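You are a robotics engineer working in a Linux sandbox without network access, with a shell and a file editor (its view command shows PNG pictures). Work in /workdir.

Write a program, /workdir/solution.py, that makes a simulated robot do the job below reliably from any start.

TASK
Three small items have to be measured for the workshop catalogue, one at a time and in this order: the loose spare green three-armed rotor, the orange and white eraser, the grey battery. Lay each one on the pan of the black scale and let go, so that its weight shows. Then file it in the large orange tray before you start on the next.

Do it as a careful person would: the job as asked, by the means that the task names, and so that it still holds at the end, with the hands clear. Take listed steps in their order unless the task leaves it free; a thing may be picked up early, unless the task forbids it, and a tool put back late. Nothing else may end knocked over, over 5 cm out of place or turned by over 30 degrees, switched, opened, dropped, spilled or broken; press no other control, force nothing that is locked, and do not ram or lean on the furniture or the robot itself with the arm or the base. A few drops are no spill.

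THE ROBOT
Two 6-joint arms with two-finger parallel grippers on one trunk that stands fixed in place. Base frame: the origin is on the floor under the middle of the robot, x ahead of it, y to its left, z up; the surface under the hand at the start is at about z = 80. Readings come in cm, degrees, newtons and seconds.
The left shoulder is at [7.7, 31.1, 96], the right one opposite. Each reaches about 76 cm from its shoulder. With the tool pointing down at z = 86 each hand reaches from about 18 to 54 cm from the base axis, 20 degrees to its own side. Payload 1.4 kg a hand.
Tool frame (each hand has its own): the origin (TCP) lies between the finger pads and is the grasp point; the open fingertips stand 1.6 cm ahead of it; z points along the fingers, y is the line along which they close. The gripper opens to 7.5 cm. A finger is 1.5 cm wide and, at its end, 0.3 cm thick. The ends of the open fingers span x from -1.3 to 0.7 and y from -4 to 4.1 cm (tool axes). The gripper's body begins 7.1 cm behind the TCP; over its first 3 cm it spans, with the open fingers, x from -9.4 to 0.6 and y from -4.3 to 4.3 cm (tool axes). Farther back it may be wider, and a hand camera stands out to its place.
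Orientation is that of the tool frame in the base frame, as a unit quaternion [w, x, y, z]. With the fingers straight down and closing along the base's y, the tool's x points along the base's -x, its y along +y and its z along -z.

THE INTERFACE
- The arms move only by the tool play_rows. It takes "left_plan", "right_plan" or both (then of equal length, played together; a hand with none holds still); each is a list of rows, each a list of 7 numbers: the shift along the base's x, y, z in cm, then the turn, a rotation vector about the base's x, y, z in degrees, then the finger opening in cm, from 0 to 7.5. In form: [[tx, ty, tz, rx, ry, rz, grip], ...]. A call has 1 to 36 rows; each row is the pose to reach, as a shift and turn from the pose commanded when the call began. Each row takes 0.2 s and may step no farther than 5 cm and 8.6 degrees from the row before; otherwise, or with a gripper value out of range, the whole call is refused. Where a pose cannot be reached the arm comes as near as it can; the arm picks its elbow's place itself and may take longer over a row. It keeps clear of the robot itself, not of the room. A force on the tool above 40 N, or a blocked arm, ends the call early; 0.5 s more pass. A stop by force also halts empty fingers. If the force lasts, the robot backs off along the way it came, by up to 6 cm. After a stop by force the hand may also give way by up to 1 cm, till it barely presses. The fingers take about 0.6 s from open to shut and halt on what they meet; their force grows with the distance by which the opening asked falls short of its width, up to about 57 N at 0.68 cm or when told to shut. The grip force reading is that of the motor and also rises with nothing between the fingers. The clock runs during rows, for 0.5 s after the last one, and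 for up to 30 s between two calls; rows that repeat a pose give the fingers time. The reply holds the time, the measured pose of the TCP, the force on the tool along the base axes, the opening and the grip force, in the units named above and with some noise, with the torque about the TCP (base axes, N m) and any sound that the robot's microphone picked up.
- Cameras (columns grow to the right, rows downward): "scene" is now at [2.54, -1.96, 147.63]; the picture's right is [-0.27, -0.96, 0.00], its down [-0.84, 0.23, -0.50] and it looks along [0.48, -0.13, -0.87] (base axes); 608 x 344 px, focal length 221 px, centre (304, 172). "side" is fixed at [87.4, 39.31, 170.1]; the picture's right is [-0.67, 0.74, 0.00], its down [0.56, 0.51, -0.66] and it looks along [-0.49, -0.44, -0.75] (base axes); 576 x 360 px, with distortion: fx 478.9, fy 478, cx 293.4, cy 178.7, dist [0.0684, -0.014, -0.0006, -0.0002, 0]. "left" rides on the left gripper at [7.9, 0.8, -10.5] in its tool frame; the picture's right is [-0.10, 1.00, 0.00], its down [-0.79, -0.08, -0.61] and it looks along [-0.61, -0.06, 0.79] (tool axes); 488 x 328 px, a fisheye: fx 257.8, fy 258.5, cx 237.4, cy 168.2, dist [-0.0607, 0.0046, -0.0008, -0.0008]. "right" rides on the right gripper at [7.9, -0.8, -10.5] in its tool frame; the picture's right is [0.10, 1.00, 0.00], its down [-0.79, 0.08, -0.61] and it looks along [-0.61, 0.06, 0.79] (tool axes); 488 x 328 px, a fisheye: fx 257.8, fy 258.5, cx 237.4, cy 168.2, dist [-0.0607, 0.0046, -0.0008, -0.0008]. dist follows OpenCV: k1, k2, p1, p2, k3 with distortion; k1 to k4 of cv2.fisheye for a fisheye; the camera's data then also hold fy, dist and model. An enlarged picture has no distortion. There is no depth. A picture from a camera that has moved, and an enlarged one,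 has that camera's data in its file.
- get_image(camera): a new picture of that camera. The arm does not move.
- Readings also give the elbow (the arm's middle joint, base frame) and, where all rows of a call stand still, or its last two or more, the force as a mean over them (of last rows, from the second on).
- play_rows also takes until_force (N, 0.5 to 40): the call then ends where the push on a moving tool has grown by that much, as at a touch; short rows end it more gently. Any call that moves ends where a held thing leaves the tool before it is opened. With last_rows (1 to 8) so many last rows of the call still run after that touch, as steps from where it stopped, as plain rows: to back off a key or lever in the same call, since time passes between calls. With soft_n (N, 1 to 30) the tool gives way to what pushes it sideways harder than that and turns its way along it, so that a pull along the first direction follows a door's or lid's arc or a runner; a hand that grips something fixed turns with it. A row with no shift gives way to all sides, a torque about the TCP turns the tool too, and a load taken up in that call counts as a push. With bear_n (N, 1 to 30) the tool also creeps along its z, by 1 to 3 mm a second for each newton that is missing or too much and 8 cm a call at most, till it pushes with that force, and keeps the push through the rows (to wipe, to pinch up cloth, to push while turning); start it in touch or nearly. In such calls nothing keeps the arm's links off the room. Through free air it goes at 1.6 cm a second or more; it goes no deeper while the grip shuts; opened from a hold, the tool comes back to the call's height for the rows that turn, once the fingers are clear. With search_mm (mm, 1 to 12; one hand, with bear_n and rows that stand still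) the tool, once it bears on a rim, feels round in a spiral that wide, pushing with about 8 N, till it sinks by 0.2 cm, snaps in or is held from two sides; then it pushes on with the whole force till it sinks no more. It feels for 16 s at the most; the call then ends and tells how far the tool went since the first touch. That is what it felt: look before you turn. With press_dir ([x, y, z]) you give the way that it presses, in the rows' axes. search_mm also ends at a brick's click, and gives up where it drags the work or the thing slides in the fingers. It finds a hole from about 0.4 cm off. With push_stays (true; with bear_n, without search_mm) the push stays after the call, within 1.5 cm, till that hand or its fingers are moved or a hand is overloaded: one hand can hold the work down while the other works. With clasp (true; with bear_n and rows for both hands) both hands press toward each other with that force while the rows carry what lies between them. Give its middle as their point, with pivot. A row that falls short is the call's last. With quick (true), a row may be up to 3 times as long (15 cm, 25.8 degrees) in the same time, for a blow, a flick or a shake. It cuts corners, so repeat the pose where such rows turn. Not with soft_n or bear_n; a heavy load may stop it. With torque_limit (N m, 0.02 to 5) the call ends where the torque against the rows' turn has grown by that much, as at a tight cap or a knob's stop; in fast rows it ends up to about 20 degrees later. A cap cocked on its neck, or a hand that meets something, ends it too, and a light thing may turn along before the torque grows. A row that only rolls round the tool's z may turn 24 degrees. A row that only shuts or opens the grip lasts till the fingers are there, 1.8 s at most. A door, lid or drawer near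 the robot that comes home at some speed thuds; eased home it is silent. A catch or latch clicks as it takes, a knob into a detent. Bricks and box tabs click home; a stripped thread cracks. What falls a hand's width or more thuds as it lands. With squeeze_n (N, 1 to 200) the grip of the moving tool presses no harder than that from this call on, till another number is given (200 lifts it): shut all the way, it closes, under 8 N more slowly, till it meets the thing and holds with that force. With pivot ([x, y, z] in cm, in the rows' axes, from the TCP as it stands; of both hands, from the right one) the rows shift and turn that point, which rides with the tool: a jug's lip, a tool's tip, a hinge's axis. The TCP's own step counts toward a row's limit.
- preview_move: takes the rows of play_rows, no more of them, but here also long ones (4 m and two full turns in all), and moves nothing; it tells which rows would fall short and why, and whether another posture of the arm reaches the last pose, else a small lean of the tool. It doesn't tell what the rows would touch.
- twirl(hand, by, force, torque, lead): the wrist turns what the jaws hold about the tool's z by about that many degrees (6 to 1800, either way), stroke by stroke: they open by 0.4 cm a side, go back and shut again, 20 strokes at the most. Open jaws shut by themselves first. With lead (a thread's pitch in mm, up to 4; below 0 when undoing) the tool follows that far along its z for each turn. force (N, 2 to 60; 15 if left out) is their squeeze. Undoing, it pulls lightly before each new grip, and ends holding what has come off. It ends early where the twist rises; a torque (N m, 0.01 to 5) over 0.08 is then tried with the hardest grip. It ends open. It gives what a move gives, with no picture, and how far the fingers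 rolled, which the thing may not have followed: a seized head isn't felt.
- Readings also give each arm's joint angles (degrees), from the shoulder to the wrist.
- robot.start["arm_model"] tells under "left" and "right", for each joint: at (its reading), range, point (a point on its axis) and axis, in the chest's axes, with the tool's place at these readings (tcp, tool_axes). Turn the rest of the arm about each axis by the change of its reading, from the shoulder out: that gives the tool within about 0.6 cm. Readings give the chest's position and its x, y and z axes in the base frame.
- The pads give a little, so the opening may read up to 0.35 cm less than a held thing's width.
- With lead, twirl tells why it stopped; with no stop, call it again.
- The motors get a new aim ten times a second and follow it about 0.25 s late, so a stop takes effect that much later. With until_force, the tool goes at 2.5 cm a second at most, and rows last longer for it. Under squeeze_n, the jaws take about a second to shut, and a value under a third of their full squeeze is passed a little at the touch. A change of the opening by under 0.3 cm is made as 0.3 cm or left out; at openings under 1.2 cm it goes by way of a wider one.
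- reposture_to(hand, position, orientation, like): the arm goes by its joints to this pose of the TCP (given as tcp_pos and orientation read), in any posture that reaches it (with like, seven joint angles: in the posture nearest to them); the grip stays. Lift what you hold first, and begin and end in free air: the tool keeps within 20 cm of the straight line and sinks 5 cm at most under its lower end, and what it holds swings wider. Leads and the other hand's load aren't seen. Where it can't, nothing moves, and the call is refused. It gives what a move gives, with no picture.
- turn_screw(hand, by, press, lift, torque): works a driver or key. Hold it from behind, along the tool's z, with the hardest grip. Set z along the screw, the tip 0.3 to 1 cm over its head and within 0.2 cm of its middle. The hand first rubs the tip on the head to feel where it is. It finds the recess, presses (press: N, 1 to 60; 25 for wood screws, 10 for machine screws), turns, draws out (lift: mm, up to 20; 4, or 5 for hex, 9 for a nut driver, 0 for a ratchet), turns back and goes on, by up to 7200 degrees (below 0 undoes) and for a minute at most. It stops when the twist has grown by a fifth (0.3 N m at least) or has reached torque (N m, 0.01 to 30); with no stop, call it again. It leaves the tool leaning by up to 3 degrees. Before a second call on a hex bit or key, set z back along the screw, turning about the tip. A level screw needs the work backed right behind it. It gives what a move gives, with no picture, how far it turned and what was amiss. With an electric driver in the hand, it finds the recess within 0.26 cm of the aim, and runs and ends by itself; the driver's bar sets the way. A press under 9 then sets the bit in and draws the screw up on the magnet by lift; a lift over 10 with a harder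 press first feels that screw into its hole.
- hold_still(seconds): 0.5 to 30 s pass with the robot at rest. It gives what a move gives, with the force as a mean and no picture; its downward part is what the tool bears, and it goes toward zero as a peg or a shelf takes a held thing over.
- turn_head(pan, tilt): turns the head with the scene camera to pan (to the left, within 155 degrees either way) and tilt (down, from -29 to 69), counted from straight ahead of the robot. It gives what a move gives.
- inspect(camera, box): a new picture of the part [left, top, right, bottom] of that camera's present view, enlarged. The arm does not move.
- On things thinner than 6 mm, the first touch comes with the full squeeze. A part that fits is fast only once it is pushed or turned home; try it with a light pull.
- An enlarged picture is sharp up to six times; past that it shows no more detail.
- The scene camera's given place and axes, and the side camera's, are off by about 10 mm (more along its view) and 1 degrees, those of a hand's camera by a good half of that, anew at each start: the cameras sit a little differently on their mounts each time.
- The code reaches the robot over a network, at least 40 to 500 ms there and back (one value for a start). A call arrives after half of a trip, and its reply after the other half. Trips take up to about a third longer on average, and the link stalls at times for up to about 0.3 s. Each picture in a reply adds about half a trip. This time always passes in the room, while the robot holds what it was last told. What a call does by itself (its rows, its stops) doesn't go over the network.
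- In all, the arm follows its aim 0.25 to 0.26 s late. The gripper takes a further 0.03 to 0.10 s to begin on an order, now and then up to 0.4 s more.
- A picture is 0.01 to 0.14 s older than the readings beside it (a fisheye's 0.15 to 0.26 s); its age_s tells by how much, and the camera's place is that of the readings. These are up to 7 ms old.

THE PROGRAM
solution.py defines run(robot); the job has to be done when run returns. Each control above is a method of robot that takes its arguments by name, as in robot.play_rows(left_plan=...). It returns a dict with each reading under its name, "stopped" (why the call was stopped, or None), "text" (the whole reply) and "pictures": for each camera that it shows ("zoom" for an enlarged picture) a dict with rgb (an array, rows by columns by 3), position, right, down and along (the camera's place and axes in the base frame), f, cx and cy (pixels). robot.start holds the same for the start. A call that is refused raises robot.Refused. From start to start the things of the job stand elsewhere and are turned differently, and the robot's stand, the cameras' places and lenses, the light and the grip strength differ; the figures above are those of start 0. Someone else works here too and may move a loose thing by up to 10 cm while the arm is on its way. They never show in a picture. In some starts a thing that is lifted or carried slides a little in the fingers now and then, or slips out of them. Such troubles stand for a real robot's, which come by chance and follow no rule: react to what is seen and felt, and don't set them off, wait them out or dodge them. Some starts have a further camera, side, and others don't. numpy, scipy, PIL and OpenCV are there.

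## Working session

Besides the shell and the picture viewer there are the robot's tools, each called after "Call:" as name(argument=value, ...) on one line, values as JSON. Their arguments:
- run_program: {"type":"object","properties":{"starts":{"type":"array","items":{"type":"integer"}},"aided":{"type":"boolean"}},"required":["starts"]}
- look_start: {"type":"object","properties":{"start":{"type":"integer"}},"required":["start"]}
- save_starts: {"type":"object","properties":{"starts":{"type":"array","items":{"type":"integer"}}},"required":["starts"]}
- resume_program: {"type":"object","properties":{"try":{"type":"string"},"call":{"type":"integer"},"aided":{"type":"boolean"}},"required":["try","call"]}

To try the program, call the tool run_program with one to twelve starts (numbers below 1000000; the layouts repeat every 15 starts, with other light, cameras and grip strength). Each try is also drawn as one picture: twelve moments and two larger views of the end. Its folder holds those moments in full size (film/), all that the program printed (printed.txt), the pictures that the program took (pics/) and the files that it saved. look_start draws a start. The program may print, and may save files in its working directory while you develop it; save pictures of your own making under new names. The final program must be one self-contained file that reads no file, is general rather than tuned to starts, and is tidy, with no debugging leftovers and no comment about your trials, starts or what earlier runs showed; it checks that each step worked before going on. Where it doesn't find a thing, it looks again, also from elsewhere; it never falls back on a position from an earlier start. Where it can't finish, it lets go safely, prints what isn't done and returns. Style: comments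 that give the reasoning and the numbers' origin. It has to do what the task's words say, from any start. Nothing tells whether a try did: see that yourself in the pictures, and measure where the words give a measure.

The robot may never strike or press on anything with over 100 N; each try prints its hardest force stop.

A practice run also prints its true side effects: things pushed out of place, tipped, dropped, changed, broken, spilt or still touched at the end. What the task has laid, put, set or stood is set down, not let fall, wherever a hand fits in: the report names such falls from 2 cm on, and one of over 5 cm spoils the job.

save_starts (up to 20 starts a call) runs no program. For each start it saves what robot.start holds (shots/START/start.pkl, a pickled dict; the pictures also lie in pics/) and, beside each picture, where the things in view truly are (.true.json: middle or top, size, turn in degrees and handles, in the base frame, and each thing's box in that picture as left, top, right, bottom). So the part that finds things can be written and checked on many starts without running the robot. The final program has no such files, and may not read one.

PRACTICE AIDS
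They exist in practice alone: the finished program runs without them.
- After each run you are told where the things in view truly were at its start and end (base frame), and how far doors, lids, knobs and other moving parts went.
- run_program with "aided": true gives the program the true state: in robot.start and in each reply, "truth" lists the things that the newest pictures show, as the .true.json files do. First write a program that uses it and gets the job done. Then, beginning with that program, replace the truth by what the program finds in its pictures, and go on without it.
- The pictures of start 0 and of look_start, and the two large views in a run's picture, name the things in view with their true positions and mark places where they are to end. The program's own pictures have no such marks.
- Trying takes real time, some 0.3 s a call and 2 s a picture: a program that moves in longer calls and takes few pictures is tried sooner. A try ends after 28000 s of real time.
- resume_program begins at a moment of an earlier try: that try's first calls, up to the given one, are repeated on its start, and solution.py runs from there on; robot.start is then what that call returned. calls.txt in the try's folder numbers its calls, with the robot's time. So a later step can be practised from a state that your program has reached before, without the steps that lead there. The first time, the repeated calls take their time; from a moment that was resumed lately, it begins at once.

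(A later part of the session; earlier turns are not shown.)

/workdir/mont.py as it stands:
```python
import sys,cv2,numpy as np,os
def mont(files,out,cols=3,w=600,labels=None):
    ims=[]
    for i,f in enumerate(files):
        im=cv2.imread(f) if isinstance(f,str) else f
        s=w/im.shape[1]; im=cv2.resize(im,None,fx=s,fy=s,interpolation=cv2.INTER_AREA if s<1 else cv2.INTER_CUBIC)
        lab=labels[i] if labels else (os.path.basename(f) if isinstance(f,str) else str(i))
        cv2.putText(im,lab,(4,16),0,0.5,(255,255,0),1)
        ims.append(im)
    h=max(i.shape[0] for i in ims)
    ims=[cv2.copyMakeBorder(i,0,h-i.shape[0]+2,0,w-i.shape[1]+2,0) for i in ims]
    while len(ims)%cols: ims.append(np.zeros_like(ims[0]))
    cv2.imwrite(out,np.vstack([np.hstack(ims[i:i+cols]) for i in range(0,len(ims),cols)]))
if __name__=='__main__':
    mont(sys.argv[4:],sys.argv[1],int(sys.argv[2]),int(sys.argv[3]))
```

View /workdir/v/a.png

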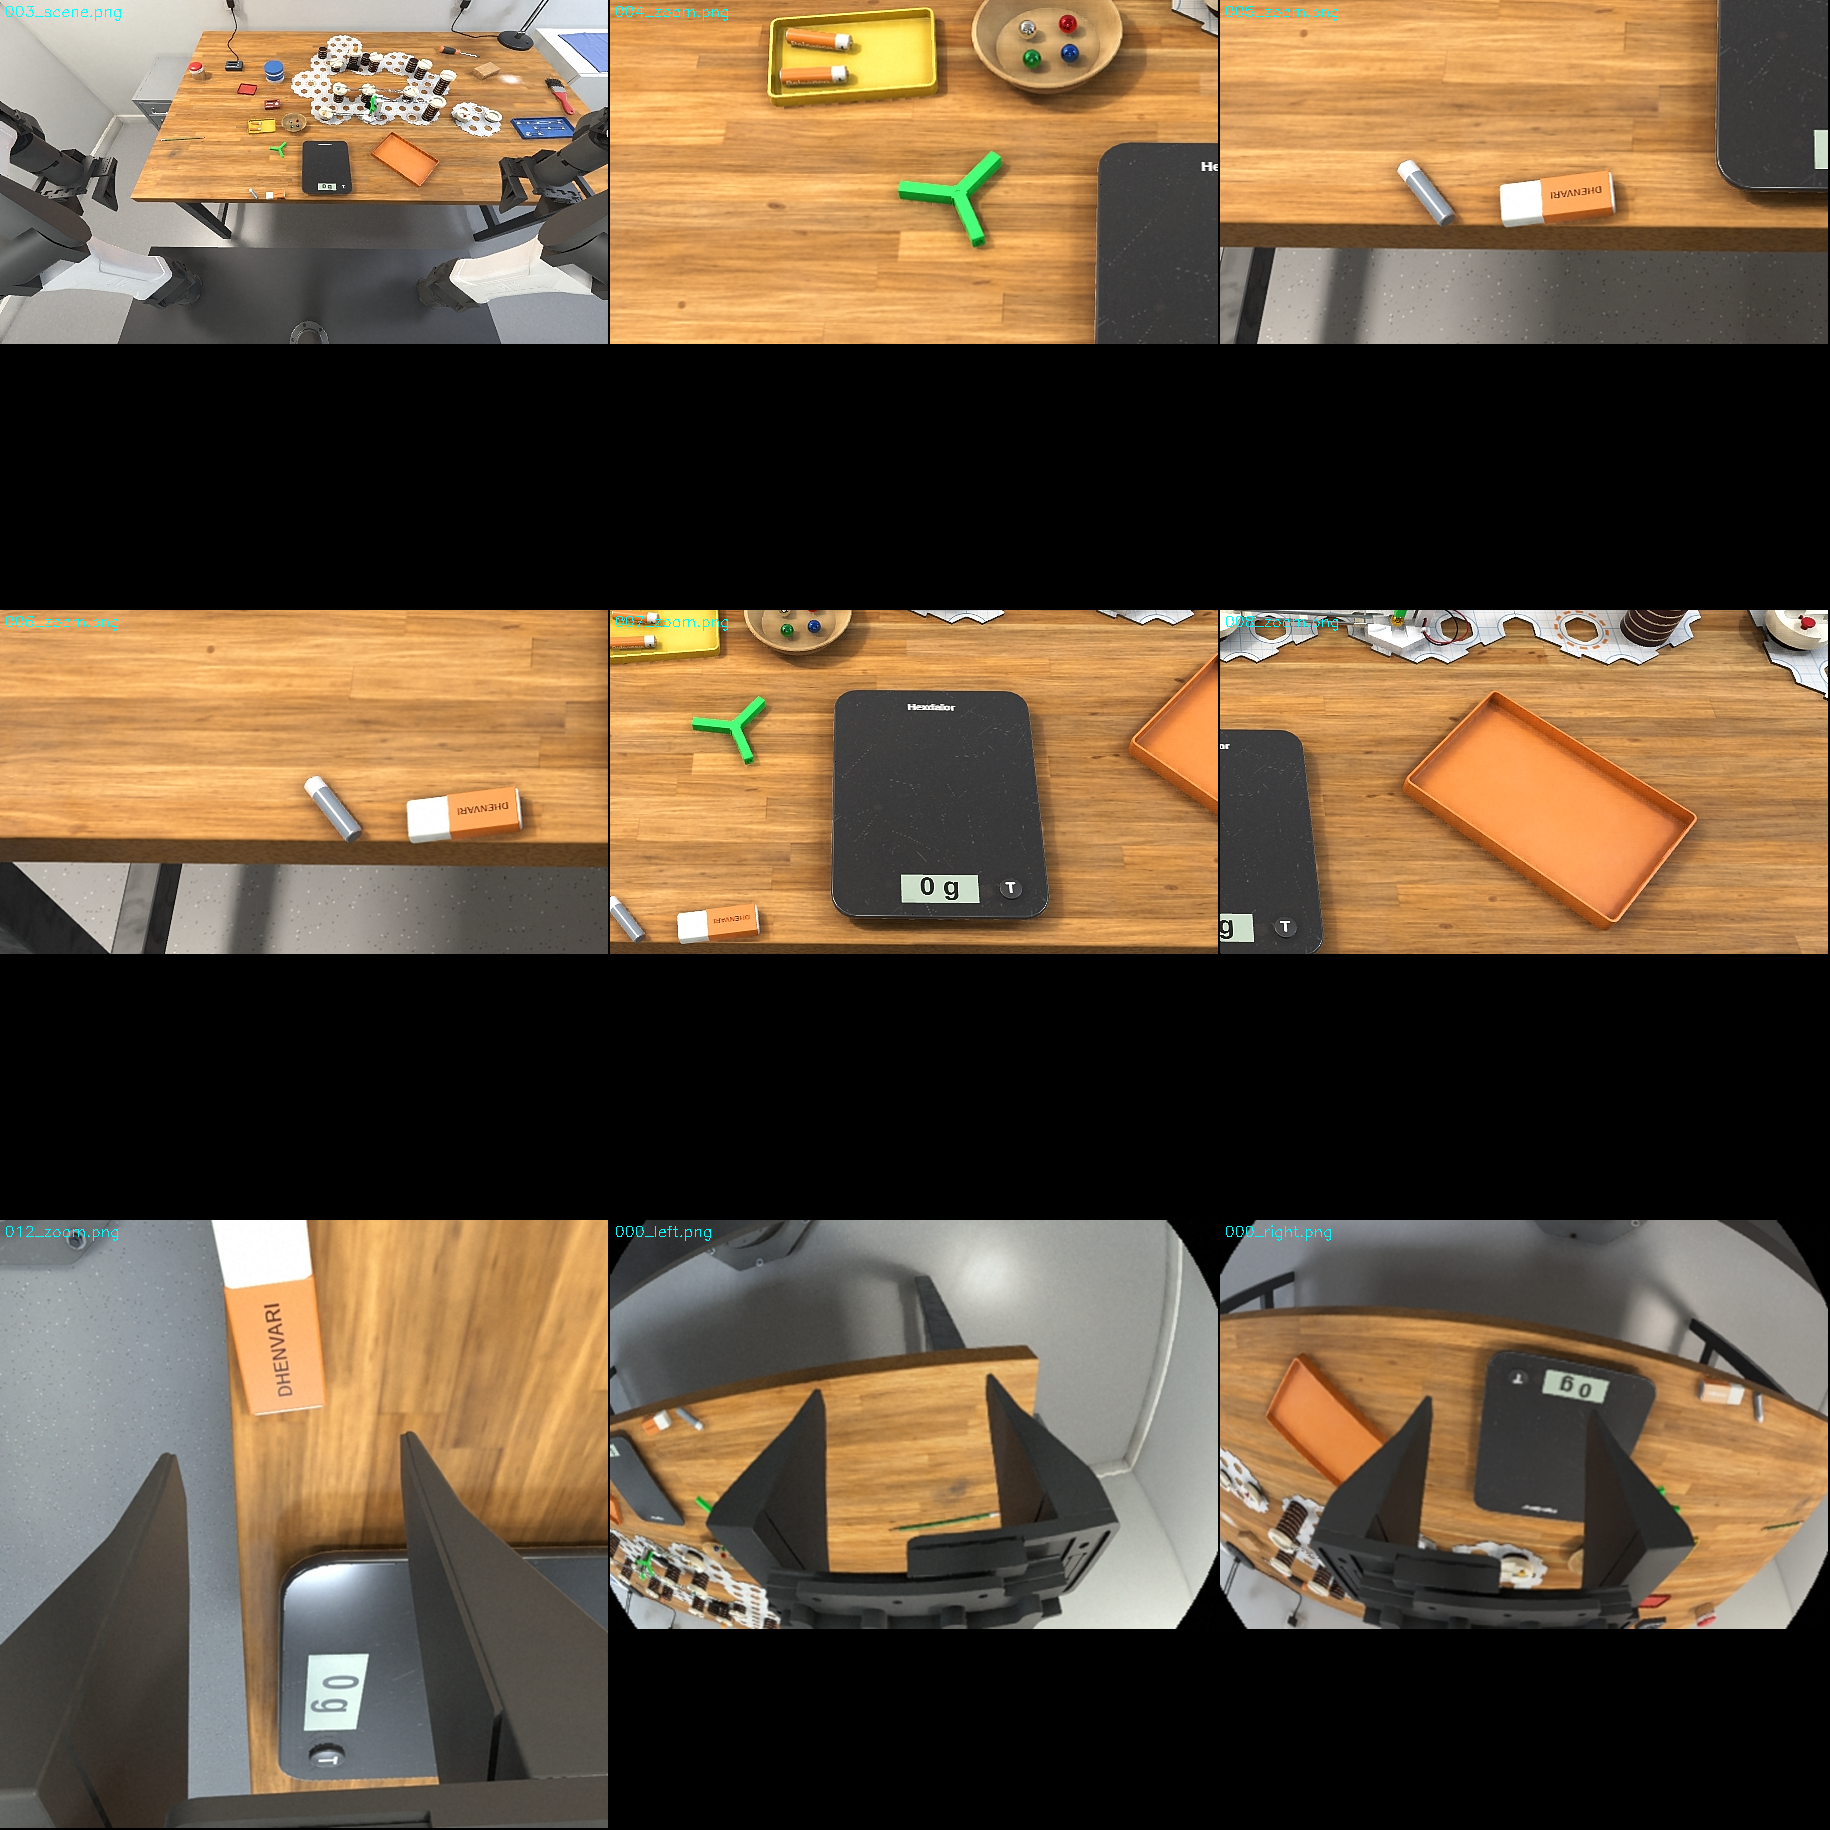

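```bash
cd /workdir; python3 -c "
import pickle
for t,r in pickle.load(open('runs/002_start0/log.pkl','rb')):
    print(t,[k for k in r if not k.startswith(('left_','right_','chest'))], len(r.get('truth',[])), r.get('stopped'))
"
cat > solution.py <<'E'
import numpy as np, pickle, time
from scipy.spatial.transform import Rotation as Rot
DOWN=np.diag([-1.,1,-1])
def ori(yaw,pitch=0):
    return Rot.from_euler('z',yaw,degrees=True).as_matrix()@Rot.from_euler('y',-pitch,degrees=True).as_matrix()@DOWN
def pose(r,h):
    w,x,y,z=r[h+'_orientation']
    return np.array(r[h+'_tcp_pos']),Rot.from_quat([x,y,z,w]).as_matrix()
def run(robot):
    log=[]
    st={'r':robot.start}
    def rec(tag,r,h=None):
        log.append((tag,r))
        if 'left_tcp_pos' in r: st['r']=r
        if h: print(tag,r['time'],r[h+'_tcp_pos'],r[h+'_wrist_force'],r.get(h+'_mean force'),(r['stopped'] or '')[:60])
        return r
    def move(goals,tag,**kw):
        d={}
        n=1
        for h,(p,R,g) in goals.items():
            p0,R0=pose(st['r'],h)
            dp=np.array(p)-p0; dr=Rot.from_matrix(R@R0.T).as_rotvec(degrees=True)
            d[h]=(dp,dr,g); n=max(n,int(np.linalg.norm(dp)/3)+1,int(np.linalg.norm(dr)/7)+1)
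        plans={h+'_plan':[[*map(float,dp*(i+1)/n),*map(float,dr*(i+1)/n),g] for i in range(n)] for h,(dp,dr,g) in d.items()}
        return rec(tag+str(np.round(p,1)),robot.play_rows(**plans,**kw),h)
    move({'left':([22,50,100],ori(10),7.5),'right':([22,-50,100],ori(-10),7.5)},'park')
    rec('head',robot.turn_head(pan=0,tilt=60))
    r=rec('img',robot.get_image(camera='scene'))
    P=r['pictures']['scene']
    def proj(p):
        d=np.array(p)-P['position']; return P['cx']+P['f']*(d@P['right'])/(d@P['along']),P['cy']+P['f']*(d@P['down'])/(d@P['along'])
    T={t['name']:t for t in r['truth'] if 'centre' in t}
    u,v=proj([43,0,80])
    rec('wide',robot.inspect(camera='scene',box=[int(u-150),int(v-75),int(u+150),int(v+75)]))
    sx,sy,_=T['bench scale']['centre']
    for h,xy,yaw,pit in [('left',[sx-2,sy+2],-20,20),('right',[sx+1,sy],10,15),('right',[40,-50],-20,10)]:
        move({h:([*xy,95],ori(yaw,pit),3.5)},'over')
        move({h:([*xy,86.5],ori(yaw,pit),3.5)},'low')
        rec('fish',robot.get_image(camera=h))
        for k in range(4):
            r=rec('touch',robot.play_rows(**{h+'_plan':[[0,0,-0.25*(i+1),0,0,0,3.5] for i in range(28)]},until_force=4),h)
        rec('fish',robot.get_image(camera=h))
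        for k in range(6):
            r=rec('up .1',robot.play_rows(**{h+'_plan':[[0,0,0.1,0,0,0,3.5]]*3}),h)
        move({h:([*xy,95],ori(yaw,pit),3.5)},'over')
        if xy[1]>-40: move({'left':([22,50,100],ori(10),7.5),'right':([22,-50,100],ori(-10),7.5)},'park')
    p=np.array([38,8,100.]); y=p-P['position']; y/=np.linalg.norm(y)
    z=np.array([0.4,-1,0]); z=z-y*(z@y); z/=np.linalg.norm(z)
    for s in (1,-1):
        R=np.c_[np.cross(s*y,z),s*y,z]; q=Rot.from_matrix(R).as_quat()
        try:
            r=rec('rep',robot.reposture_to(hand='left',position=list(map(float,p)),orientation=[float(q[3]),*map(float,q[:3])]),'left')
            robot.play_rows(left_plan=[[0,0,0,0,0,0,0.0]])
            u,v=proj(p)
            rec('side',robot.inspect(camera='scene',box=[int(u-70),int(v-50),int(u+30),int(v+50)]))
            break
        except robot.Refused as e: print(e)
    pickle.dump(log,open('log.pkl','wb'))
E
```

```text
park ['stopped', 'text', 'time', "left joints allow a turn about the tool's z of", "right joints allow a turn about the tool's z of", 'head pan, tilt', 'truth', 'pictures'] 8 None
head ['stopped', 'text', 'time', 'head pan, tilt', 'truth', 'pictures'] 8 None
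img ['stopped', 'text', 'taken', 'truth', 'pictures'] 8 None
zoom spare printed rotor without magnets ['stopped', 'text', '6.04 times; it has an f, cx and cy of its own', 'truth', 'pictures'] 8 None
zoom eraser ['stopped', 'text', '6.04 times; it has an f, cx and cy of its own', 'truth', 'pictures'] 8 None
zoom grey battery ['stopped', 'text', '6.04 times; it has an f, cx and cy of its own', 'truth', 'pictures'] 8 None
zoom bench scale ['stopped', 'text', '4.30 times; it has an f, cx and cy of its own', 'truth', 'pictures'] 8 None
zoom orange block tray ['stopped', 'text', '4.30 times; it has an f, cx and cy of its own', 'truth', 'pictures'] 8 None
over ['stopped', 'text', 'time', "left joints allow a turn about the tool's z of", 'head pan, tilt', 'truth', 'pictures'] 16 None
over2 ['stopped', 'text', 'time', "left joints allow a turn about the tool's z of", 'head pan, tilt', 'truth', 'pictures'] 16 None
zoomhand ['stopped', 'text', '2.17 times; it has an f, cx and cy of its own', 'truth', 'pictures'] 16 None
still ['stopped', 'text', 'time', 'head pan, tilt', 'truth', 'pictures'] 16 None
over3 ['stopped', 'text', 'time', "left joints allow a turn about the tool's z of", 'head pan, tilt', 'truth', 'pictures'] 16 None
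touch ['stopped', 'text', 'time', "left joints allow a turn about the tool's z of", 'head pan, tilt', 'stopped in row 15 (left hand)', 'truth', 'pictures'] 16 stopped in row 15 (left hand): the force on the tool changed by as much as was asked; the commanded pose now lies on the row's line, as far along as the tool got
still ['stopped', 'text', 'time', 'head pan, tilt', 'truth', 'pictures'] 16 None
shut ['stopped', 'text', 'time', "left joints allow a turn about the tool's z of", 'head pan, tilt', 'truth', 'pictures'] 16 None
lift ['stopped', 'text', 'time', "left joints allow a turn about the tool's z of", 'head pan, tilt', 'truth', 'pictures'] 16 None
prev ['stopped', 'text', 'left hand would fall short', 'truth', 'pictures'] 16 None
```

Call:
run_program(starts=[2,3,4], aided=true)

```text
start 2: the program crashed; ended at 6 s after 4 calls; force stops 0; side effects: none; picture: runs/003_start2/film.png
truly, at the start (base frame, cm): spare printed rotor without magnets middle [41.9, 16.7, 80.5], turned -21.0 degrees; bench scale pan top [37.3, -10.7, 81.8], turned -90.0 degrees; orange block tray top [36.4, -45.3, 80.2], turned -64.0 degrees; eraser middle [32.2, 6.3, 80.6], turned -81.0 degrees; grey battery middle [24.7, 13.8, 80.5], turned 83.0 degrees; bench scale tare button middle [26.9, -16.2, 81.9], slid to -0.0 (shut 0.0, open 0.2); bench scale middle [35.5, -10.7, 80.9], turned -90.0 degrees; orange battery middle [52.7, 16.6, 80.7], turned -86.0 degrees; yellow battery tray middle [54.5, 14.3, 80.5], turned -84.0 degrees; orange battery middle [55.8, 16.6, 80.7], turned -98.0 degrees; wooden ball dish middle [55.5, 1.3, 81.1], turned -90.0 degrees; yellow release key middle [58.6, -11.1, 83.8], slid to -0.0 (shut 0.0, open 0.5); start tile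 middle [60.0, -12.0, 82.5], turned -90.0 degrees; riser block middle [60.0, -12.0, 80.6], turned -150.0 degrees; medium rail middle [60.0, -21.0, 81.8], turned -90.0 degrees; green lever middle [60.0, -30.0, 85.8], turned to -0.0 degrees (shut 0.0, open 360.0)
truly, at the end (base frame, cm): spare printed rotor without magnets middle [41.9, 16.7, 80.5], turned -21.0 degrees; bench scale pan top [37.3, -10.7, 81.8], turned -90.0 degrees; orange block tray top [36.4, -45.3, 80.2], turned -64.0 degrees; eraser middle [32.2, 6.3, 80.6], turned -81.0 degrees; grey battery middle [24.7, 13.8, 80.5], turned 83.0 degrees; orange block tray middle [36.4, -45.3, 80.8], turned -64.0 degrees; pencil middle [47.8, 44.5, 80.4], turned -85.0 degrees; bench scale tare button middle [26.9, -16.2, 81.9], slid to -0.0 (shut 0.0, open 0.2); catch tile middle [60.0, -54.0, 88.6], turned -90.0 degrees; riser block middle [60.0, -54.0, 87.6], turned -30.0 degrees; long rail middle [60.0, -42.0, 89.1], turned -90.0 degrees; riser block middle [60.0, -54.0, 86.6], turned -90.0 degrees; riser block middle [60.0, -54.0, 85.6], turned -90.0 degrees; riser block middle [60.0, -54.0, 84.6], turned -90.0 degrees; riser block middle [60.0, -54.0, 83.6], turned -30.0 degrees; riser block middle [60.0, -54.0, 82.6], turned -30.0 degrees
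truly, parts that move: bench scale tare button slides from 0 (shut) to 2 (open) mm: -0 at the start, -0 to -0 on the way, -0 at the end; yellow release key slides from 0 (shut) to 5 (open) mm: -0 at the start, -0 to -0 on the way, -0 at the end; green lever turns from 0 (shut) to 360 (open) degrees: -0 at the start, -0 to -0 on the way, -0 at the end
park[ 22 -50 100] 3.4 [21.81, -49.86, 99.9] [-2.3, 2.6, -3.1] None 
Traceback (most recent call last):
  File "solution.py", line 35, in run
    sx,sy,_=T['bench scale']['centre']
            ~^^^^^^^^^^^^^^^
KeyError: 'bench scale'

start 3: the program crashed; ended at 6 s after 4 calls; force stops 0; side effects: none; picture: runs/003_start3/film.png
truly, at the start (base frame, cm): spare printed rotor without magnets middle [38.5, 23.1, 80.5], turned -26.0 degrees; bench scale pan top [39.0, 5.0, 81.8], turned -90.0 degrees; orange block tray top [41.1, -29.0, 80.2], turned -105.0 degrees; eraser middle [31.2, 22.0, 80.6], turned -90.0 degrees; grey battery middle [29.4, 33.0, 80.5], turned -110.0 degrees; bench scale tare button middle [28.6, -0.5, 81.9], slid to -0.0 (shut 0.0, open 0.2); bench scale middle [37.2, 5.0, 80.9], turned -90.0 degrees; orange battery middle [54.4, 32.3, 80.7], turned -86.0 degrees; green ball middle [55.5, 18.0, 81.1], turned -90.0 degrees; yellow battery tray middle [56.2, 30.0, 80.5], turned -84.0 degrees; blue ball middle [56.0, 15.5, 81.1], turned -90.0 degrees; orange battery middle [57.5, 32.3, 80.7], turned -98.0 degrees; wooden ball dish middle [57.2, 17.0, 81.1], turned -90.0 degrees; orange block tray middle [41.1, -29.0, 80.8], turned -105.0 degrees; battery tester middle [68.2, 26.7, 80.8], turned -82.0 degrees; pencil middle [52.8, 54.5, 80.4], turned -85.0 degrees
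truly, at the end (base frame, cm): spare printed rotor without magnets middle [38.5, 23.1, 80.5], turned -26.0 degrees; bench scale pan top [39.0, 5.0, 81.8], turned -90.0 degrees; orange block tray top [41.1, -29.0, 80.2], turned -105.0 degrees; eraser middle [31.2, 22.0, 80.6], turned -90.0 degrees; grey battery middle [29.4, 33.0, 80.5], turned -110.0 degrees; orange block tray middle [41.1, -29.0, 80.8], turned -105.0 degrees; pencil middle [52.8, 54.5, 80.4], turned -85.0 degrees; orange battery middle [54.4, 32.3, 80.7], turned -86.0 degrees; orange battery middle [57.5, 32.3, 80.7], turned -98.0 degrees; yellow battery tray middle [56.2, 30.0, 80.5], turned -84.0 degrees
truly, parts that move: bench scale tare button slides from 0 (shut) to 2 (open) mm: -0 at the start, -0 to -0 on the way, -0 at the end
park[ 22 -50 100] 3.8 [21.96, -49.89, 99.98] [-3.5, 4.4, -4.6] None 
Traceback (most recent call last):
  File "solution.py", line 35, in run
    sx,sy,_=T['bench scale']['centre']
            ~^^^^^^^^^^^^^^^
KeyError: 'bench scale'

start 4: the program crashed; ended at 6 s after 4 calls; force stops 0; side effects: none; picture: runs/003_start4/film.png
truly, at the start (base frame, cm): spare printed rotor without magnets middle [44.4, 24.1, 80.5], turned 6.0 degrees; bench scale pan top [42.3, 4.0, 81.8], turned -90.0 degrees; orange block tray top [46.5, -27.4, 80.2], turned 32.0 degrees; eraser middle [33.5, 28.0, 80.6], turned -102.0 degrees; grey battery middle [30.9, 36.3, 80.5], turned 34.0 degrees; bench scale tare button middle [31.9, -1.5, 81.9], slid to -0.0 (shut 0.0, open 0.2); bench scale middle [40.5, 4.0, 80.9], turned -90.0 degrees; orange battery middle [57.7, 31.3, 80.7], turned -86.0 degrees; orange block tray middle [46.5, -27.4, 80.8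], turned 32.0 degrees; green ball middle [58.8, 17.0, 81.1], turned -90.0 degrees; yellow battery tray middle [59.5, 29.0, 80.5], turned -84.0 degrees; blue ball middle [59.3, 14.5, 81.1], turned -90.0 degrees; wooden ball dish middle [60.5, 16.0, 81.1], turned -90.0 degrees; orange battery middle [60.8, 31.3, 80.7], turned -98.0 degrees; silver ball middle [61.4, 17.4, 81.1], turned -90.0 degrees; red ball middle [61.9, 14.7, 81.1], turned -90.0 degrees
truly, at the end (base frame, cm): spare printed rotor without magnets middle [44.4, 24.1, 80.5], turned 6.0 degrees; bench scale pan top [42.3, 4.0, 81.8], turned -90.0 degrees; orange block tray top [46.5, -27.4, 80.2], turned 32.0 degrees; eraser middle [33.5, 28.0, 80.6], turned -102.0 degrees; grey battery middle [30.9, 36.3, 80.5], turned 34.0 degrees; pencil middle [52.8, 49.5, 80.4], turned -85.0 degrees; orange block tray middle [46.5, -27.4, 80.8], turned 32.0 degrees; catch tile middle [65.0, -49.0, 88.6], turned -90.0 degrees; orange battery middle [57.7, 31.3, 80.7], turned -86.0 degrees; riser block middle [65.0, -49.0, 87.6], turned -30.0 degrees; riser block middle [65.0, -49.0, 86.6], turned -90.0 degrees; riser block middle [65.0, -49.0, 85.6], turned -90.0 degrees
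truly, parts that move: bench scale tare button slides from 0 (shut) to 2 (open) mm: -0 at the start, -0 to -0 on the way, -0 at the end
park[ 22 -50 100] 3.9 [22.09, -49.99, 100.09] [-3.4, 4.4, -2.2] None 
Traceback (most recent call last):
  File "solution.py", line 35, in run
    sx,sy,_=T['bench scale']['centre']
            ~^^^^^^^^^^^^^^^
KeyError: 'bench scale'
```

```bash
cd /workdir; sed -i "s/for t in r\['truth'\] if 'centre' in t}/for t in robot.start['truth']+r['truth'] if 'centre' in t}/" solution.py; grep -n "T={" solution.py
```

```text
32:    T={t['name']:t for t in robot.start['truth']+r['truth'] if 'centre' in t}
```

Call:
run_program(starts=[2,3,4], aided=true)

```text
start 2: the program ran to its end; ended at 82 s after 54 calls; force stops 0; side effects: none; picture: runs/004_start2/film.png
truly, at the start (base frame, cm): spare printed rotor without magnets middle [41.9, 16.7, 80.5], turned -21.0 degrees; bench scale pan top [37.3, -10.7, 81.8], turned -90.0 degrees; orange block tray top [36.4, -45.3, 80.2], turned -64.0 degrees; eraser middle [32.2, 6.3, 80.6], turned -81.0 degrees; grey battery middle [24.7, 13.8, 80.5], turned 83.0 degrees; bench scale tare button middle [26.9, -16.2, 81.9], slid to -0.0 (shut 0.0, open 0.2); bench scale middle [35.5, -10.7, 80.9], turned -90.0 degrees; orange battery middle [52.7, 16.6, 80.7], turned -86.0 degrees; yellow battery tray middle [54.5, 14.3, 80.5], turned -84.0 degrees; orange battery middle [55.8, 16.6, 80.7], turned -98.0 degrees; wooden ball dish middle [55.5, 1.3, 81.1], turned -90.0 degrees; yellow release key middle [58.6, -11.1, 83.8], slid to -0.0 (shut 0.0, open 0.5); start tile middle [60.0, -12.0, 82.5], turned -90.0 degrees; riser block middle [60.0, -12.0, 80.6], turned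 -150.0 degrees; medium rail middle [60.0, -21.0, 81.8], turned -90.0 degrees; green lever middle [60.0, -30.0, 85.8], turned to -0.0 degrees (shut 0.0, open 360.0)
truly, at the end (base frame, cm): spare printed rotor without magnets middle [41.9, 16.7, 80.5], turned -21.0 degrees; bench scale pan top [37.3, -10.7, 81.8], turned -90.0 degrees; orange block tray top [36.4, -45.3, 80.2], turned -64.0 degrees; eraser middle [32.2, 6.3, 80.6], turned -81.0 degrees; grey battery middle [24.7, 13.8, 80.5], turned 83.0 degrees; orange block tray middle [36.4, -45.3, 80.8], turned -64.0 degrees; catch tile middle [60.0, -54.0, 88.6], turned -90.0 degrees; riser block middle [60.0, -54.0, 87.6], turned -30.0 degrees; riser block middle [60.0, -54.0, 86.6], turned -90.0 degrees; long rail middle [60.0, -42.0, 89.1], turned -90.0 degrees; riser block middle [60.0, -54.0, 85.6], turned -90.0 degrees; riser block middle [60.0, -54.0, 84.6], turned -90.0 degrees; riser block middle [60.0, -54.0, 83.6], turned -30.0 degrees; riser block middle [60.0, -54.0, 82.6], turned -30.0 degrees; green ball middle [53.8, 2.3, 81.1], turned -90.0 degrees; riser block middle [60.0, -54.0, 81.6], turned 90.0 degrees
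truly, parts that move: bench scale tare button slides from 0 (shut) to 2 (open) mm: -0 at the start, -0 to -0 on the way, -0 at the end; yellow release key slides from 0 (shut) to 5 (open) mm: -0 at the start, -0 to -0 on the way, -0 at the end; green lever turns from 0 (shut) to 360 (open) degrees: -0 at the start, -0 to -0 on the way, -0 at the end
66, -8.78, 95.07] [-1.4, 3.1, -2.7] None 
park[ 22 -50 100] 30.2 [21.93, -49.88, 99.93] [-1.1, 1.8, -1.5] None 
over[ 36.5 -10.7  95. ] 33.9 [36.21, -10.75, 95.17] [-5.0, -3.6, -2.3] None 
low[ 36.5 -10.7  86.5] 35.1 [36.89, -10.53, 86.91] [0.8, 1.2, 1.8] None 
touch 39.1 [36.74, -10.64, 83.7] [-2.5, -0.8, 0.6] None stopped in row 15 (right hand): the force on the tool change
touch 40.6 [36.86, -10.58, 83.68] [-3.7, -2.2, 0.8] None stopped in row 4 (right hand): the force on the tool changed
touch 41.8 [36.77, -10.65, 83.7] [-2.8, -1.7, 0.2] None stopped in row 3 (right hand): the force on the tool changed
touch 43.2 [36.91, -10.62, 83.68] [0.9, 0.9, 0.6] None stopped in row 4 (right hand): the force on the tool changed
up .1 44.7 [36.89, -10.6, 83.69] [-0.6, 0.3, -0.6] [-0.47, -0.07, -0.82] 
up .1 46.0 [36.89, -10.62, 83.69] [-0.5, -0.5, -0.4] [-0.45, -0.07, -0.56] 
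up .1 47.3 [36.76, -10.66, 83.7] [-0.3, -0.1, -1.3] [-0.66, -0.49, -1.91] 
up .1 48.5 [36.77, -10.65, 83.71] [-0.7, -0.4, -0.7] [-0.85, -0.38, -1.0] 
up .1 49.8 [36.67, -10.71, 83.72] [-0.1, 0.0, -1.4] [0.69, 0.33, -1.53] 
up .1 51.1 [36.58, -10.78, 83.72] [0.5, 0.0, -1.5] [0.94, 0.75, -1.61] 
over[ 36.5 -10.7  95. ] 52.6 [36.5, -10.84, 94.87] [-0.2, -0.4, -2.9] None 
park[ 22 -50 100] 56.2 [22.37, -49.82, 100.61] [-2.8, 3.3, -3.4] None 
over[ 40 -50  95] 58.4 [39.6, -50.14, 95.19] [-8.5, 4.0, -3.5] None 
low[ 40.  -50.   86.5] 59.7 [40.27, -50.11, 86.96] [-0.7, 0.0, 2.8] None 
touch 65.1 [40.34, -49.97, 81.99] [-1.1, 0.7, -0.3] None stopped in row 23 (right hand): the force on the tool change
touch 66.1 [40.36, -50.0, 82.01] [2.1, -3.1, -0.6] None stopped in row 2 (right hand): the force on the tool changed
touch 67.7 [40.34, -49.98, 81.97] [-1.2, -0.9, 0.1] None stopped in row 4 (right hand): the force on the tool changed
touch 68.7 [40.31, -50.02, 81.99] [0.9, -0.7, 0.3] None stopped in row 2 (right hand): the force on the tool changed
up .1 70.2 [40.33, -49.98, 81.99] [0.4, -0.2, -0.1] [1.04, -0.84, -0.52] 
up .1 71.5 [40.35, -49.97, 82.0] [0.2, -0.2, -0.3] [0.84, -1.04, -1.01] 
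up .1 72.8 [40.26, -50.01, 82.03] [3.0, -2.0, -0.1] [2.14, -1.63, -0.88] 
up .1 74.0 [40.26, -49.99, 82.03] [3.1, -2.3, 0.1] [2.58, -2.25, -1.08] 
up .1 75.3 [40.22, -49.96, 82.04] [0.1, -0.4, -1.3] [-0.2, -0.43, -1.25] 
up .1 76.6 [40.16, -49.9, 82.06] [-0.1, -1.0, -0.9] [0.39, -0.75, -1.76] 
over[ 40 -50  95] 78.2 [40.13, -49.96, 94.79] [-1.1, 1.4, -2.1] None 
rep 80.1 [38.33, 8.08, 100.41] [2.6, 0.6, 0.5] None

start 3: the program ran to its end; ended at 81 s after 54 calls; force stops 0; side effects: none; picture: runs/004_start3/film.png
truly, at the start (base frame, cm): spare printed rotor without magnets middle [38.5, 23.1, 80.5], turned -26.0 degrees; bench scale pan top [39.0, 5.0, 81.8], turned -90.0 degrees; orange block tray top [41.1, -29.0, 80.2], turned -105.0 degrees; eraser middle [31.2, 22.0, 80.6], turned -90.0 degrees; grey battery middle [29.4, 33.0, 80.5], turned -110.0 degrees; bench scale tare button middle [28.6, -0.5, 81.9], slid to -0.0 (shut 0.0, open 0.2); bench scale middle [37.2, 5.0, 80.9], turned -90.0 degrees; orange battery middle [54.4, 32.3, 80.7], turned -86.0 degrees; green ball middle [55.5, 18.0, 81.1], turned -90.0 degrees; yellow battery tray middle [56.2, 30.0, 80.5], turned -84.0 degrees; blue ball middle [56.0, 15.5, 81.1], turned -90.0 degrees; orange battery middle [57.5, 32.3, 80.7], turned -98.0 degrees; wooden ball dish middle [57.2, 17.0, 81.1], turned -90.0 degrees; orange block tray middle [41.1, -29.0, 80.8], turned -105.0 degrees; battery tester middle [68.2, 26.7, 80.8], turned -82.0 degrees; pencil middle [52.8, 54.5, 80.4], turned -85.0 degrees
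truly, at the end (base frame, cm): spare printed rotor without magnets middle [38.5, 23.1, 80.5], turned -26.0 degrees; bench scale pan top [39.0, 5.0, 81.8], turned -90.0 degrees; orange block tray top [41.1, -29.0, 80.2], turned -105.0 degrees; eraser middle [31.2, 22.0, 80.6], turned -90.0 degrees; grey battery middle [29.4, 33.0, 80.5], turned -110.0 degrees; bench scale middle [37.2, 5.0, 80.9], turned -90.0 degrees; bench scale tare button middle [28.6, -0.5, 81.9], slid to -0.0 (shut 0.0, open 0.2); orange block tray middle [41.1, -29.0, 80.8], turned -105.0 degrees; catch tile middle [65.0, -44.0, 88.6], turned -90.0 degrees; riser block middle [65.0, -44.0, 87.6], turned -30.0 degrees; riser block middle [65.0, -44.0, 86.6], turned -90.0 degrees; blue ball middle [56.0, 15.5, 81.1], turned -90.0 degrees; riser block middle [65.0, -44.0, 85.6], turned -90.0 degrees; green ball middle [55.5, 18.0, 81.1], turned -90.0 degrees; riser block middle [65.0, -44.0, 84.6], turned -90.0 degrees; riser block middle [65.0, -44.0, 83.6], turned -30.0 degrees
truly, parts that move: bench scale tare button slides from 0 (shut) to 2 (open) mm: -0 at the start, -0 to -0 on the way, -0 at the end; yellow release key slides from 0 (shut) to 5 (open) mm: -0 at the start, -0 to -0 on the way, -0 at the end
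.33, -1.74] 
over[35.2  7.  95. ] 26.8 [35.27, 7.05, 94.77] [-1.7, 0.3, -4.0] None 
park[ 22 -50 100] 30.6 [22.01, -49.91, 100.02] [-0.3, 1.3, -0.6] None 
over[38.2  5.  95. ] 35.4 [38.17, 5.01, 95.27] [3.7, 3.3, 2.4] None 
low[38.2  5.  86.5] 36.6 [38.4, 5.03, 86.79] [3.9, 4.1, 2.0] None 
touch 37.9 [38.18, 4.88, 86.68] [-3.1, -3.9, -1.2] None stopped in row 2 (right hand): the force on the tool changed
touch 39.0 [38.18, 4.87, 86.7] [-1.4, -1.9, -0.2] None stopped in row 2 (right hand): the force on the tool changed
touch 40.6 [38.18, 4.89, 86.57] [2.3, 2.8, 0.5] None stopped in row 5 (right hand): the force on the tool changed
touch 41.6 [38.25, 4.86, 86.5] [0.2, -0.1, -0.7] None stopped in row 2 (right hand): the force on the tool changed
up .1 43.0 [38.2, 4.85, 86.7] [-3.9, -3.6, -0.5] [-3.47, -4.4, -1.28] 
up .1 44.3 [38.16, 4.89, 86.79] [-2.0, -2.5, -1.7] [-3.66, -4.04, -1.08] 
up .1 45.5 [38.15, 4.82, 86.79] [-2.9, -3.6, -0.6] [-2.02, -3.26, -1.26] 
up .1 46.8 [38.2, 4.88, 86.94] [-3.2, -4.3, -0.2] [-4.07, -5.27, -0.93] 
up .1 48.0 [38.19, 4.88, 86.95] [-3.0, -2.7, -1.0] [-2.08, -2.47, -0.68] 
up .1 49.2 [38.19, 4.86, 87.06] [-2.3, -4.7, -1.4] [-4.3, -5.55, -1.62] 
over[38.2  5.  95. ] 50.7 [38.3, 4.98, 95.28] [4.2, 4.6, 1.8] None 
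park[ 22 -50 100] 55.3 [21.96, -49.76, 99.58] [-3.7, 4.9, -3.0] None 
over[ 40 -50  95] 57.4 [39.42, -50.21, 95.31] [-5.7, 2.7, -1.6] None 
low[ 40.  -50.   86.5] 58.6 [40.66, -50.25, 86.82] [1.2, -1.0, 2.6] None 
touch 64.3 [40.65, -50.31, 81.56] [-1.8, 0.2, 1.4] None stopped in row 24 (right hand): the force on the tool change
touch 65.3 [40.67, -50.28, 81.58] [0.3, 0.2, 0.5] None stopped in row 2 (right hand): the force on the tool changed
touch 66.6 [40.66, -50.3, 81.58] [0.5, -0.5, 0.7] None stopped in row 3 (right hand): the force on the tool changed
touch 68.0 [40.62, -50.26, 81.58] [-0.8, -0.4, 0.6] None stopped in row 4 (right hand): the force on the tool changed
up .1 69.5 [40.65, -50.23, 81.59] [0.2, 0.3, -0.2] [-0.3, -0.56, -0.39] 
up .1 70.7 [40.64, -50.25, 81.59] [0.3, 0.1, -1.0] [-0.4, 0.09, 0.0] 
up .1 72.0 [40.6, -50.25, 81.6] [0.0, 0.4, -1.6] [-0.48, 0.3, -1.11] 
up .1 73.2 [40.58, -50.2, 81.6] [-0.8, -0.2, -1.0] [-0.47, 0.22, -0.64] 
up .1 74.5 [40.54, -50.17, 81.61] [-0.5, 1.1, -1.1] [0.59, -0.74, -1.19] 
up .1 75.7 [40.54, -50.17, 81.62] [-0.6, -0.6, -0.9] [-0.06, -0.41, -1.23] 
over[ 40 -50  95] 77.3 [40.09, -49.82, 94.94] [-1.3, 0.6, -3.2] None 
rep 79.2 [38.28, 8.05, 100.39] [2.5, 0.2, 0.4] None

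start 4: the program ran to its end; ended at 80 s after 54 calls; force stops 0; side effects: none; picture: runs/004_start4/film.png
truly, at the start (base frame, cm): spare printed rotor without magnets middle [44.4, 24.1, 80.5], turned 6.0 degrees; bench scale pan top [42.3, 4.0, 81.8], turned -90.0 degrees; orange block tray top [46.5, -27.4, 80.2], turned 32.0 degrees; eraser middle [33.5, 28.0, 80.6], turned -102.0 degrees; grey battery middle [30.9, 36.3, 80.5], turned 34.0 degrees; bench scale tare button middle [31.9, -1.5, 81.9], slid to -0.0 (shut 0.0, open 0.2); bench scale middle [40.5, 4.0, 80.9], turned -90.0 degrees; orange battery middle [57.7, 31.3, 80.7], turned -86.0 degrees; orange block tray middle [46.5, -27.4, 80.8], turned 32.0 degrees; green ball middle [58.8, 17.0, 81.1], turned -90.0 degrees; yellow battery tray middle [59.5, 29.0, 80.5], turned -84.0 degrees; blue ball middle [59.3, 14.5, 81.1], turned -90.0 degrees; wooden ball dish middle [60.5, 16.0, 81.1], turned -90.0 degrees; orange battery middle [60.8, 31.3, 80.7], turned -98.0 degrees; silver ball middle [61.4, 17.4, 81.1], turned -90.0 degrees; red ball middle [61.9, 14.7, 81.1], turned -90.0 degrees
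truly, at the end (base frame, cm): spare printed rotor without magnets middle [44.4, 24.1, 80.5], turned 6.0 degrees; bench scale pan top [42.3, 4.0, 81.8], turned -90.0 degrees; orange block tray top [46.5, -27.4, 80.2], turned 32.0 degrees; eraser middle [33.5, 28.0, 80.6], turned -102.0 degrees; grey battery middle [30.9, 36.3, 80.5], turned 34.0 degrees; bench scale middle [40.5, 4.0, 80.9], turned -90.0 degrees; bench scale tare button middle [31.9, -1.5, 81.9], slid to -0.0 (shut 0.0, open 0.2); catch tile middle [65.0, -49.0, 88.6], turned -90.0 degrees; riser block middle [65.0, -49.0, 87.6], turned -30.0 degrees; riser block middle [65.0, -49.0, 86.6], turned -90.0 degrees; riser block middle [65.0, -49.0, 85.6], turned -90.0 degrees; riser block middle [65.0, -49.0, 84.6], turned -90.0 degrees; riser block middle [65.0, -49.0, 83.6], turned -30.0 degrees; orange block tray middle [46.5, -27.4, 80.8], turned 32.0 degrees; riser block middle [65.0, -49.0, 82.6], turned -30.0 degrees; riser block middle [65.0, -49.0, 81.6], turned 90.0 degrees
truly, parts that move: bench scale tare button slides from 0 (shut) to 2 (open) mm: -0 at the start, -0 to -0 on the way, -0 at the end; yellow release key slides from 0 (shut) to 5 (open) mm: -0 at the start, -0 to -0 on the way, -0 at the end
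1.08, 1.19, -1.47] 
over[38.5  6.  95. ] 28.7 [38.44, 5.96, 94.7] [-1.8, 1.9, -3.3] None 
park[ 22 -50 100] 32.6 [22.04, -50.04, 100.11] [-0.8, 0.8, -0.7] None 
over[41.5  4.  95. ] 37.3 [41.78, 4.16, 95.62] [-6.9, -7.7, -3.3] None 
low[41.5  4.  86.5] 38.8 [41.25, 3.63, 85.19] [5.0, 4.5, 1.7] None 
touch 40.8 [41.32, 3.68, 84.9] [-0.7, -2.3, -1.3] None stopped in row 5 (right hand): the force on the tool changed
touch 41.8 [41.27, 3.77, 84.87] [-2.9, -3.9, -0.3] None stopped in row 1 (right hand): the force on the tool changed
touch 42.8 [41.38, 3.74, 84.85] [-0.1, 0.0, 0.1] None stopped in row 2 (right hand): the force on the tool changed
touch 43.9 [41.35, 3.78, 84.86] [1.6, 1.2, 0.4] None stopped in row 2 (right hand): the force on the tool changed
up .1 45.5 [41.31, 3.79, 84.63] [2.1, 1.3, 0.4] [1.73, 0.79, -0.55] 
up .1 46.8 [41.31, 3.8, 84.64] [3.4, 1.9, -0.1] [3.62, 2.76, -0.77] 
up .1 48.1 [41.31, 3.77, 84.65] [0.3, -0.4, -0.6] [0.12, -0.32, -1.31] 
up .1 49.4 [41.3, 3.79, 84.66] [2.5, 2.2, -1.1] [3.42, 2.8, -0.73] 
up .1 50.7 [41.25, 3.74, 84.7] [2.0, 0.3, -1.4] [1.07, 0.65, -0.99] 
up .1 52.0 [41.23, 3.73, 84.73] [2.5, 2.0, -1.3] [3.96, 3.16, -1.33] 
over[41.5  4.  95. ] 53.5 [42.64, 5.09, 96.32] [-5.3, -6.6, -3.2] None 
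park[ 22 -50 100] 58.2 [20.8, -50.68, 99.24] [-2.4, 1.2, -0.7] None 
over[ 40 -50  95] 60.3 [39.59, -50.1, 95.38] [-1.2, -0.7, 0.0] None 
low[ 40.  -50.   86.5] 61.6 [40.58, -50.51, 86.85] [-0.4, -0.4, 2.2] None 
touch 63.6 [40.32, -50.37, 86.1] [-4.0, 2.5, -1.0] None stopped in row 5 (right hand): the force on the tool changed
touch 64.9 [40.32, -50.35, 86.06] [0.0, 0.3, -0.5] None stopped in row 3 (right hand): the force on the tool changed
touch 66.0 [40.34, -50.37, 86.04] [0.2, -0.8, -0.2] None stopped in row 2 (right hand): the force on the tool changed
touch 67.1 [40.35, -50.37, 86.01] [0.5, -0.3, -0.1] None stopped in row 2 (right hand): the force on the tool changed
up .1 68.7 [40.33, -50.33, 86.01] [-1.1, 0.2, -0.4] [-1.41, 0.67, -0.87] 
up .1 70.0 [40.31, -50.29, 86.0] [-1.4, 0.5, -0.6] [-0.56, -0.26, -1.33] 
up .1 71.3 [40.23, -50.3, 86.06] [-1.7, 0.7, -1.1] [-1.52, 0.89, -1.38] 
up .1 72.6 [40.18, -50.21, 86.08] [-1.6, 0.5, -2.2] [-2.42, 0.59, -1.99] 
up .1 73.9 [40.19, -50.22, 86.09] [-2.2, -0.2, -1.1] [-1.98, 0.72, -1.1] 
up .1 75.3 [40.2, -50.22, 86.1] [-1.1, 0.3, -0.9] [-0.57, -0.31, -1.36] 
over[ 40 -50  95] 76.7 [40.28, -50.07, 94.88] [3.6, -2.9, -0.3] None 
rep 78.6 [38.26, 8.1, 100.31] [-2.0, 0.5, 3.4] None
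```

```bash
cd /workdir; ls runs/004_start2/pics/*.png | xargs -n1 basename | tr '\n' ' '; f=""; for s in 2 3; do P=runs/004_start$s/pics; f="$f $(ls $P/*zoom.png | tail -1)"; done; for s in 2 3; do P=runs/004_start$s/pics; f="$f $(ls $P/*left.png | sed -n 3p) $(ls $P/*right.png | sed -n 3p)"; done;  python3 mont.py v/a.png 3 520 $f; head -32 runs/004_start4/printed.txt | cut -c1-110 | head -9; python3 -c "
import cv2,glob
for f in glob.glob('runs/004_start2/pics/*zoom.png'): print(cv2.imread(f).shape, open(f[:-3]+'json').read())"
```

```text
000_left.png 000_right.png 000_scene.png 000_side.png 004_scene.png 005_zoom.png 009_left.png 015_left.png 028_right.png 035_right.png 049_right.png 055_right.png 068_zoom.png park[ 22 -50 100] 4.0 [22.05, -50.04, 100.1] [-3.9, 5.1, -3.1] None 
over[38.5  6.  95. ] 9.8 [38.42, 6.69, 94.95] [-4.8, 4.7, -2.0] None 
low[38.5  6.  86.5] 11.1 [39.15, 5.52, 87.21] [0.7, 0.2, 3.1] None 
touch 14.3 [38.87, 5.59, 84.64] [0.5, -0.8, -1.1] None stopped in row 11 (left hand): the force on the tool ch
touch 15.4 [38.76, 5.63, 84.6] [-0.2, 1.4, -0.7] None stopped in row 2 (left hand): the force on the tool chan
touch 17.6 [38.81, 5.57, 83.84] [2.2, -0.7, -1.0] None stopped in row 8 (left hand): the force on the tool cha
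touch 19.1 [39.02, 5.43, 83.81] [-0.6, -0.2, 0.0] None stopped in row 4 (left hand): the force on the tool cha
up .1 20.7 [39.02, 5.45, 83.82] [0.3, 0.4, -0.3] [-1.05, 0.63, -1.14] 
up .1 22.0 [39.03, 5.45, 83.82] [0.1, -0.1, 0.8] [-0.39, 0.83, -0.88] 
(344, 608, 3) {"position": [2.81, 0.01, 147.64], "right": [0.001, -1.0, 0.0], "down": [-0.8666, -0.0009, -0.4989], "along": [0.4989, 0.0005, -0.8666], "f": 419.9, "cx": 304.0, "cy": 178.1, "age_s": 0.101}
(344, 608, 3) {"position": [2.81, 0.01, 147.64], "right": [0.001, -1.0, 0.0], "down": [-0.8666, -0.0009, -0.4989], "along": [0.4989, 0.0005, -0.8666], "f": 712.8, "cx": 472.6, "cy": 254.6, "age_s": 0.083}
```

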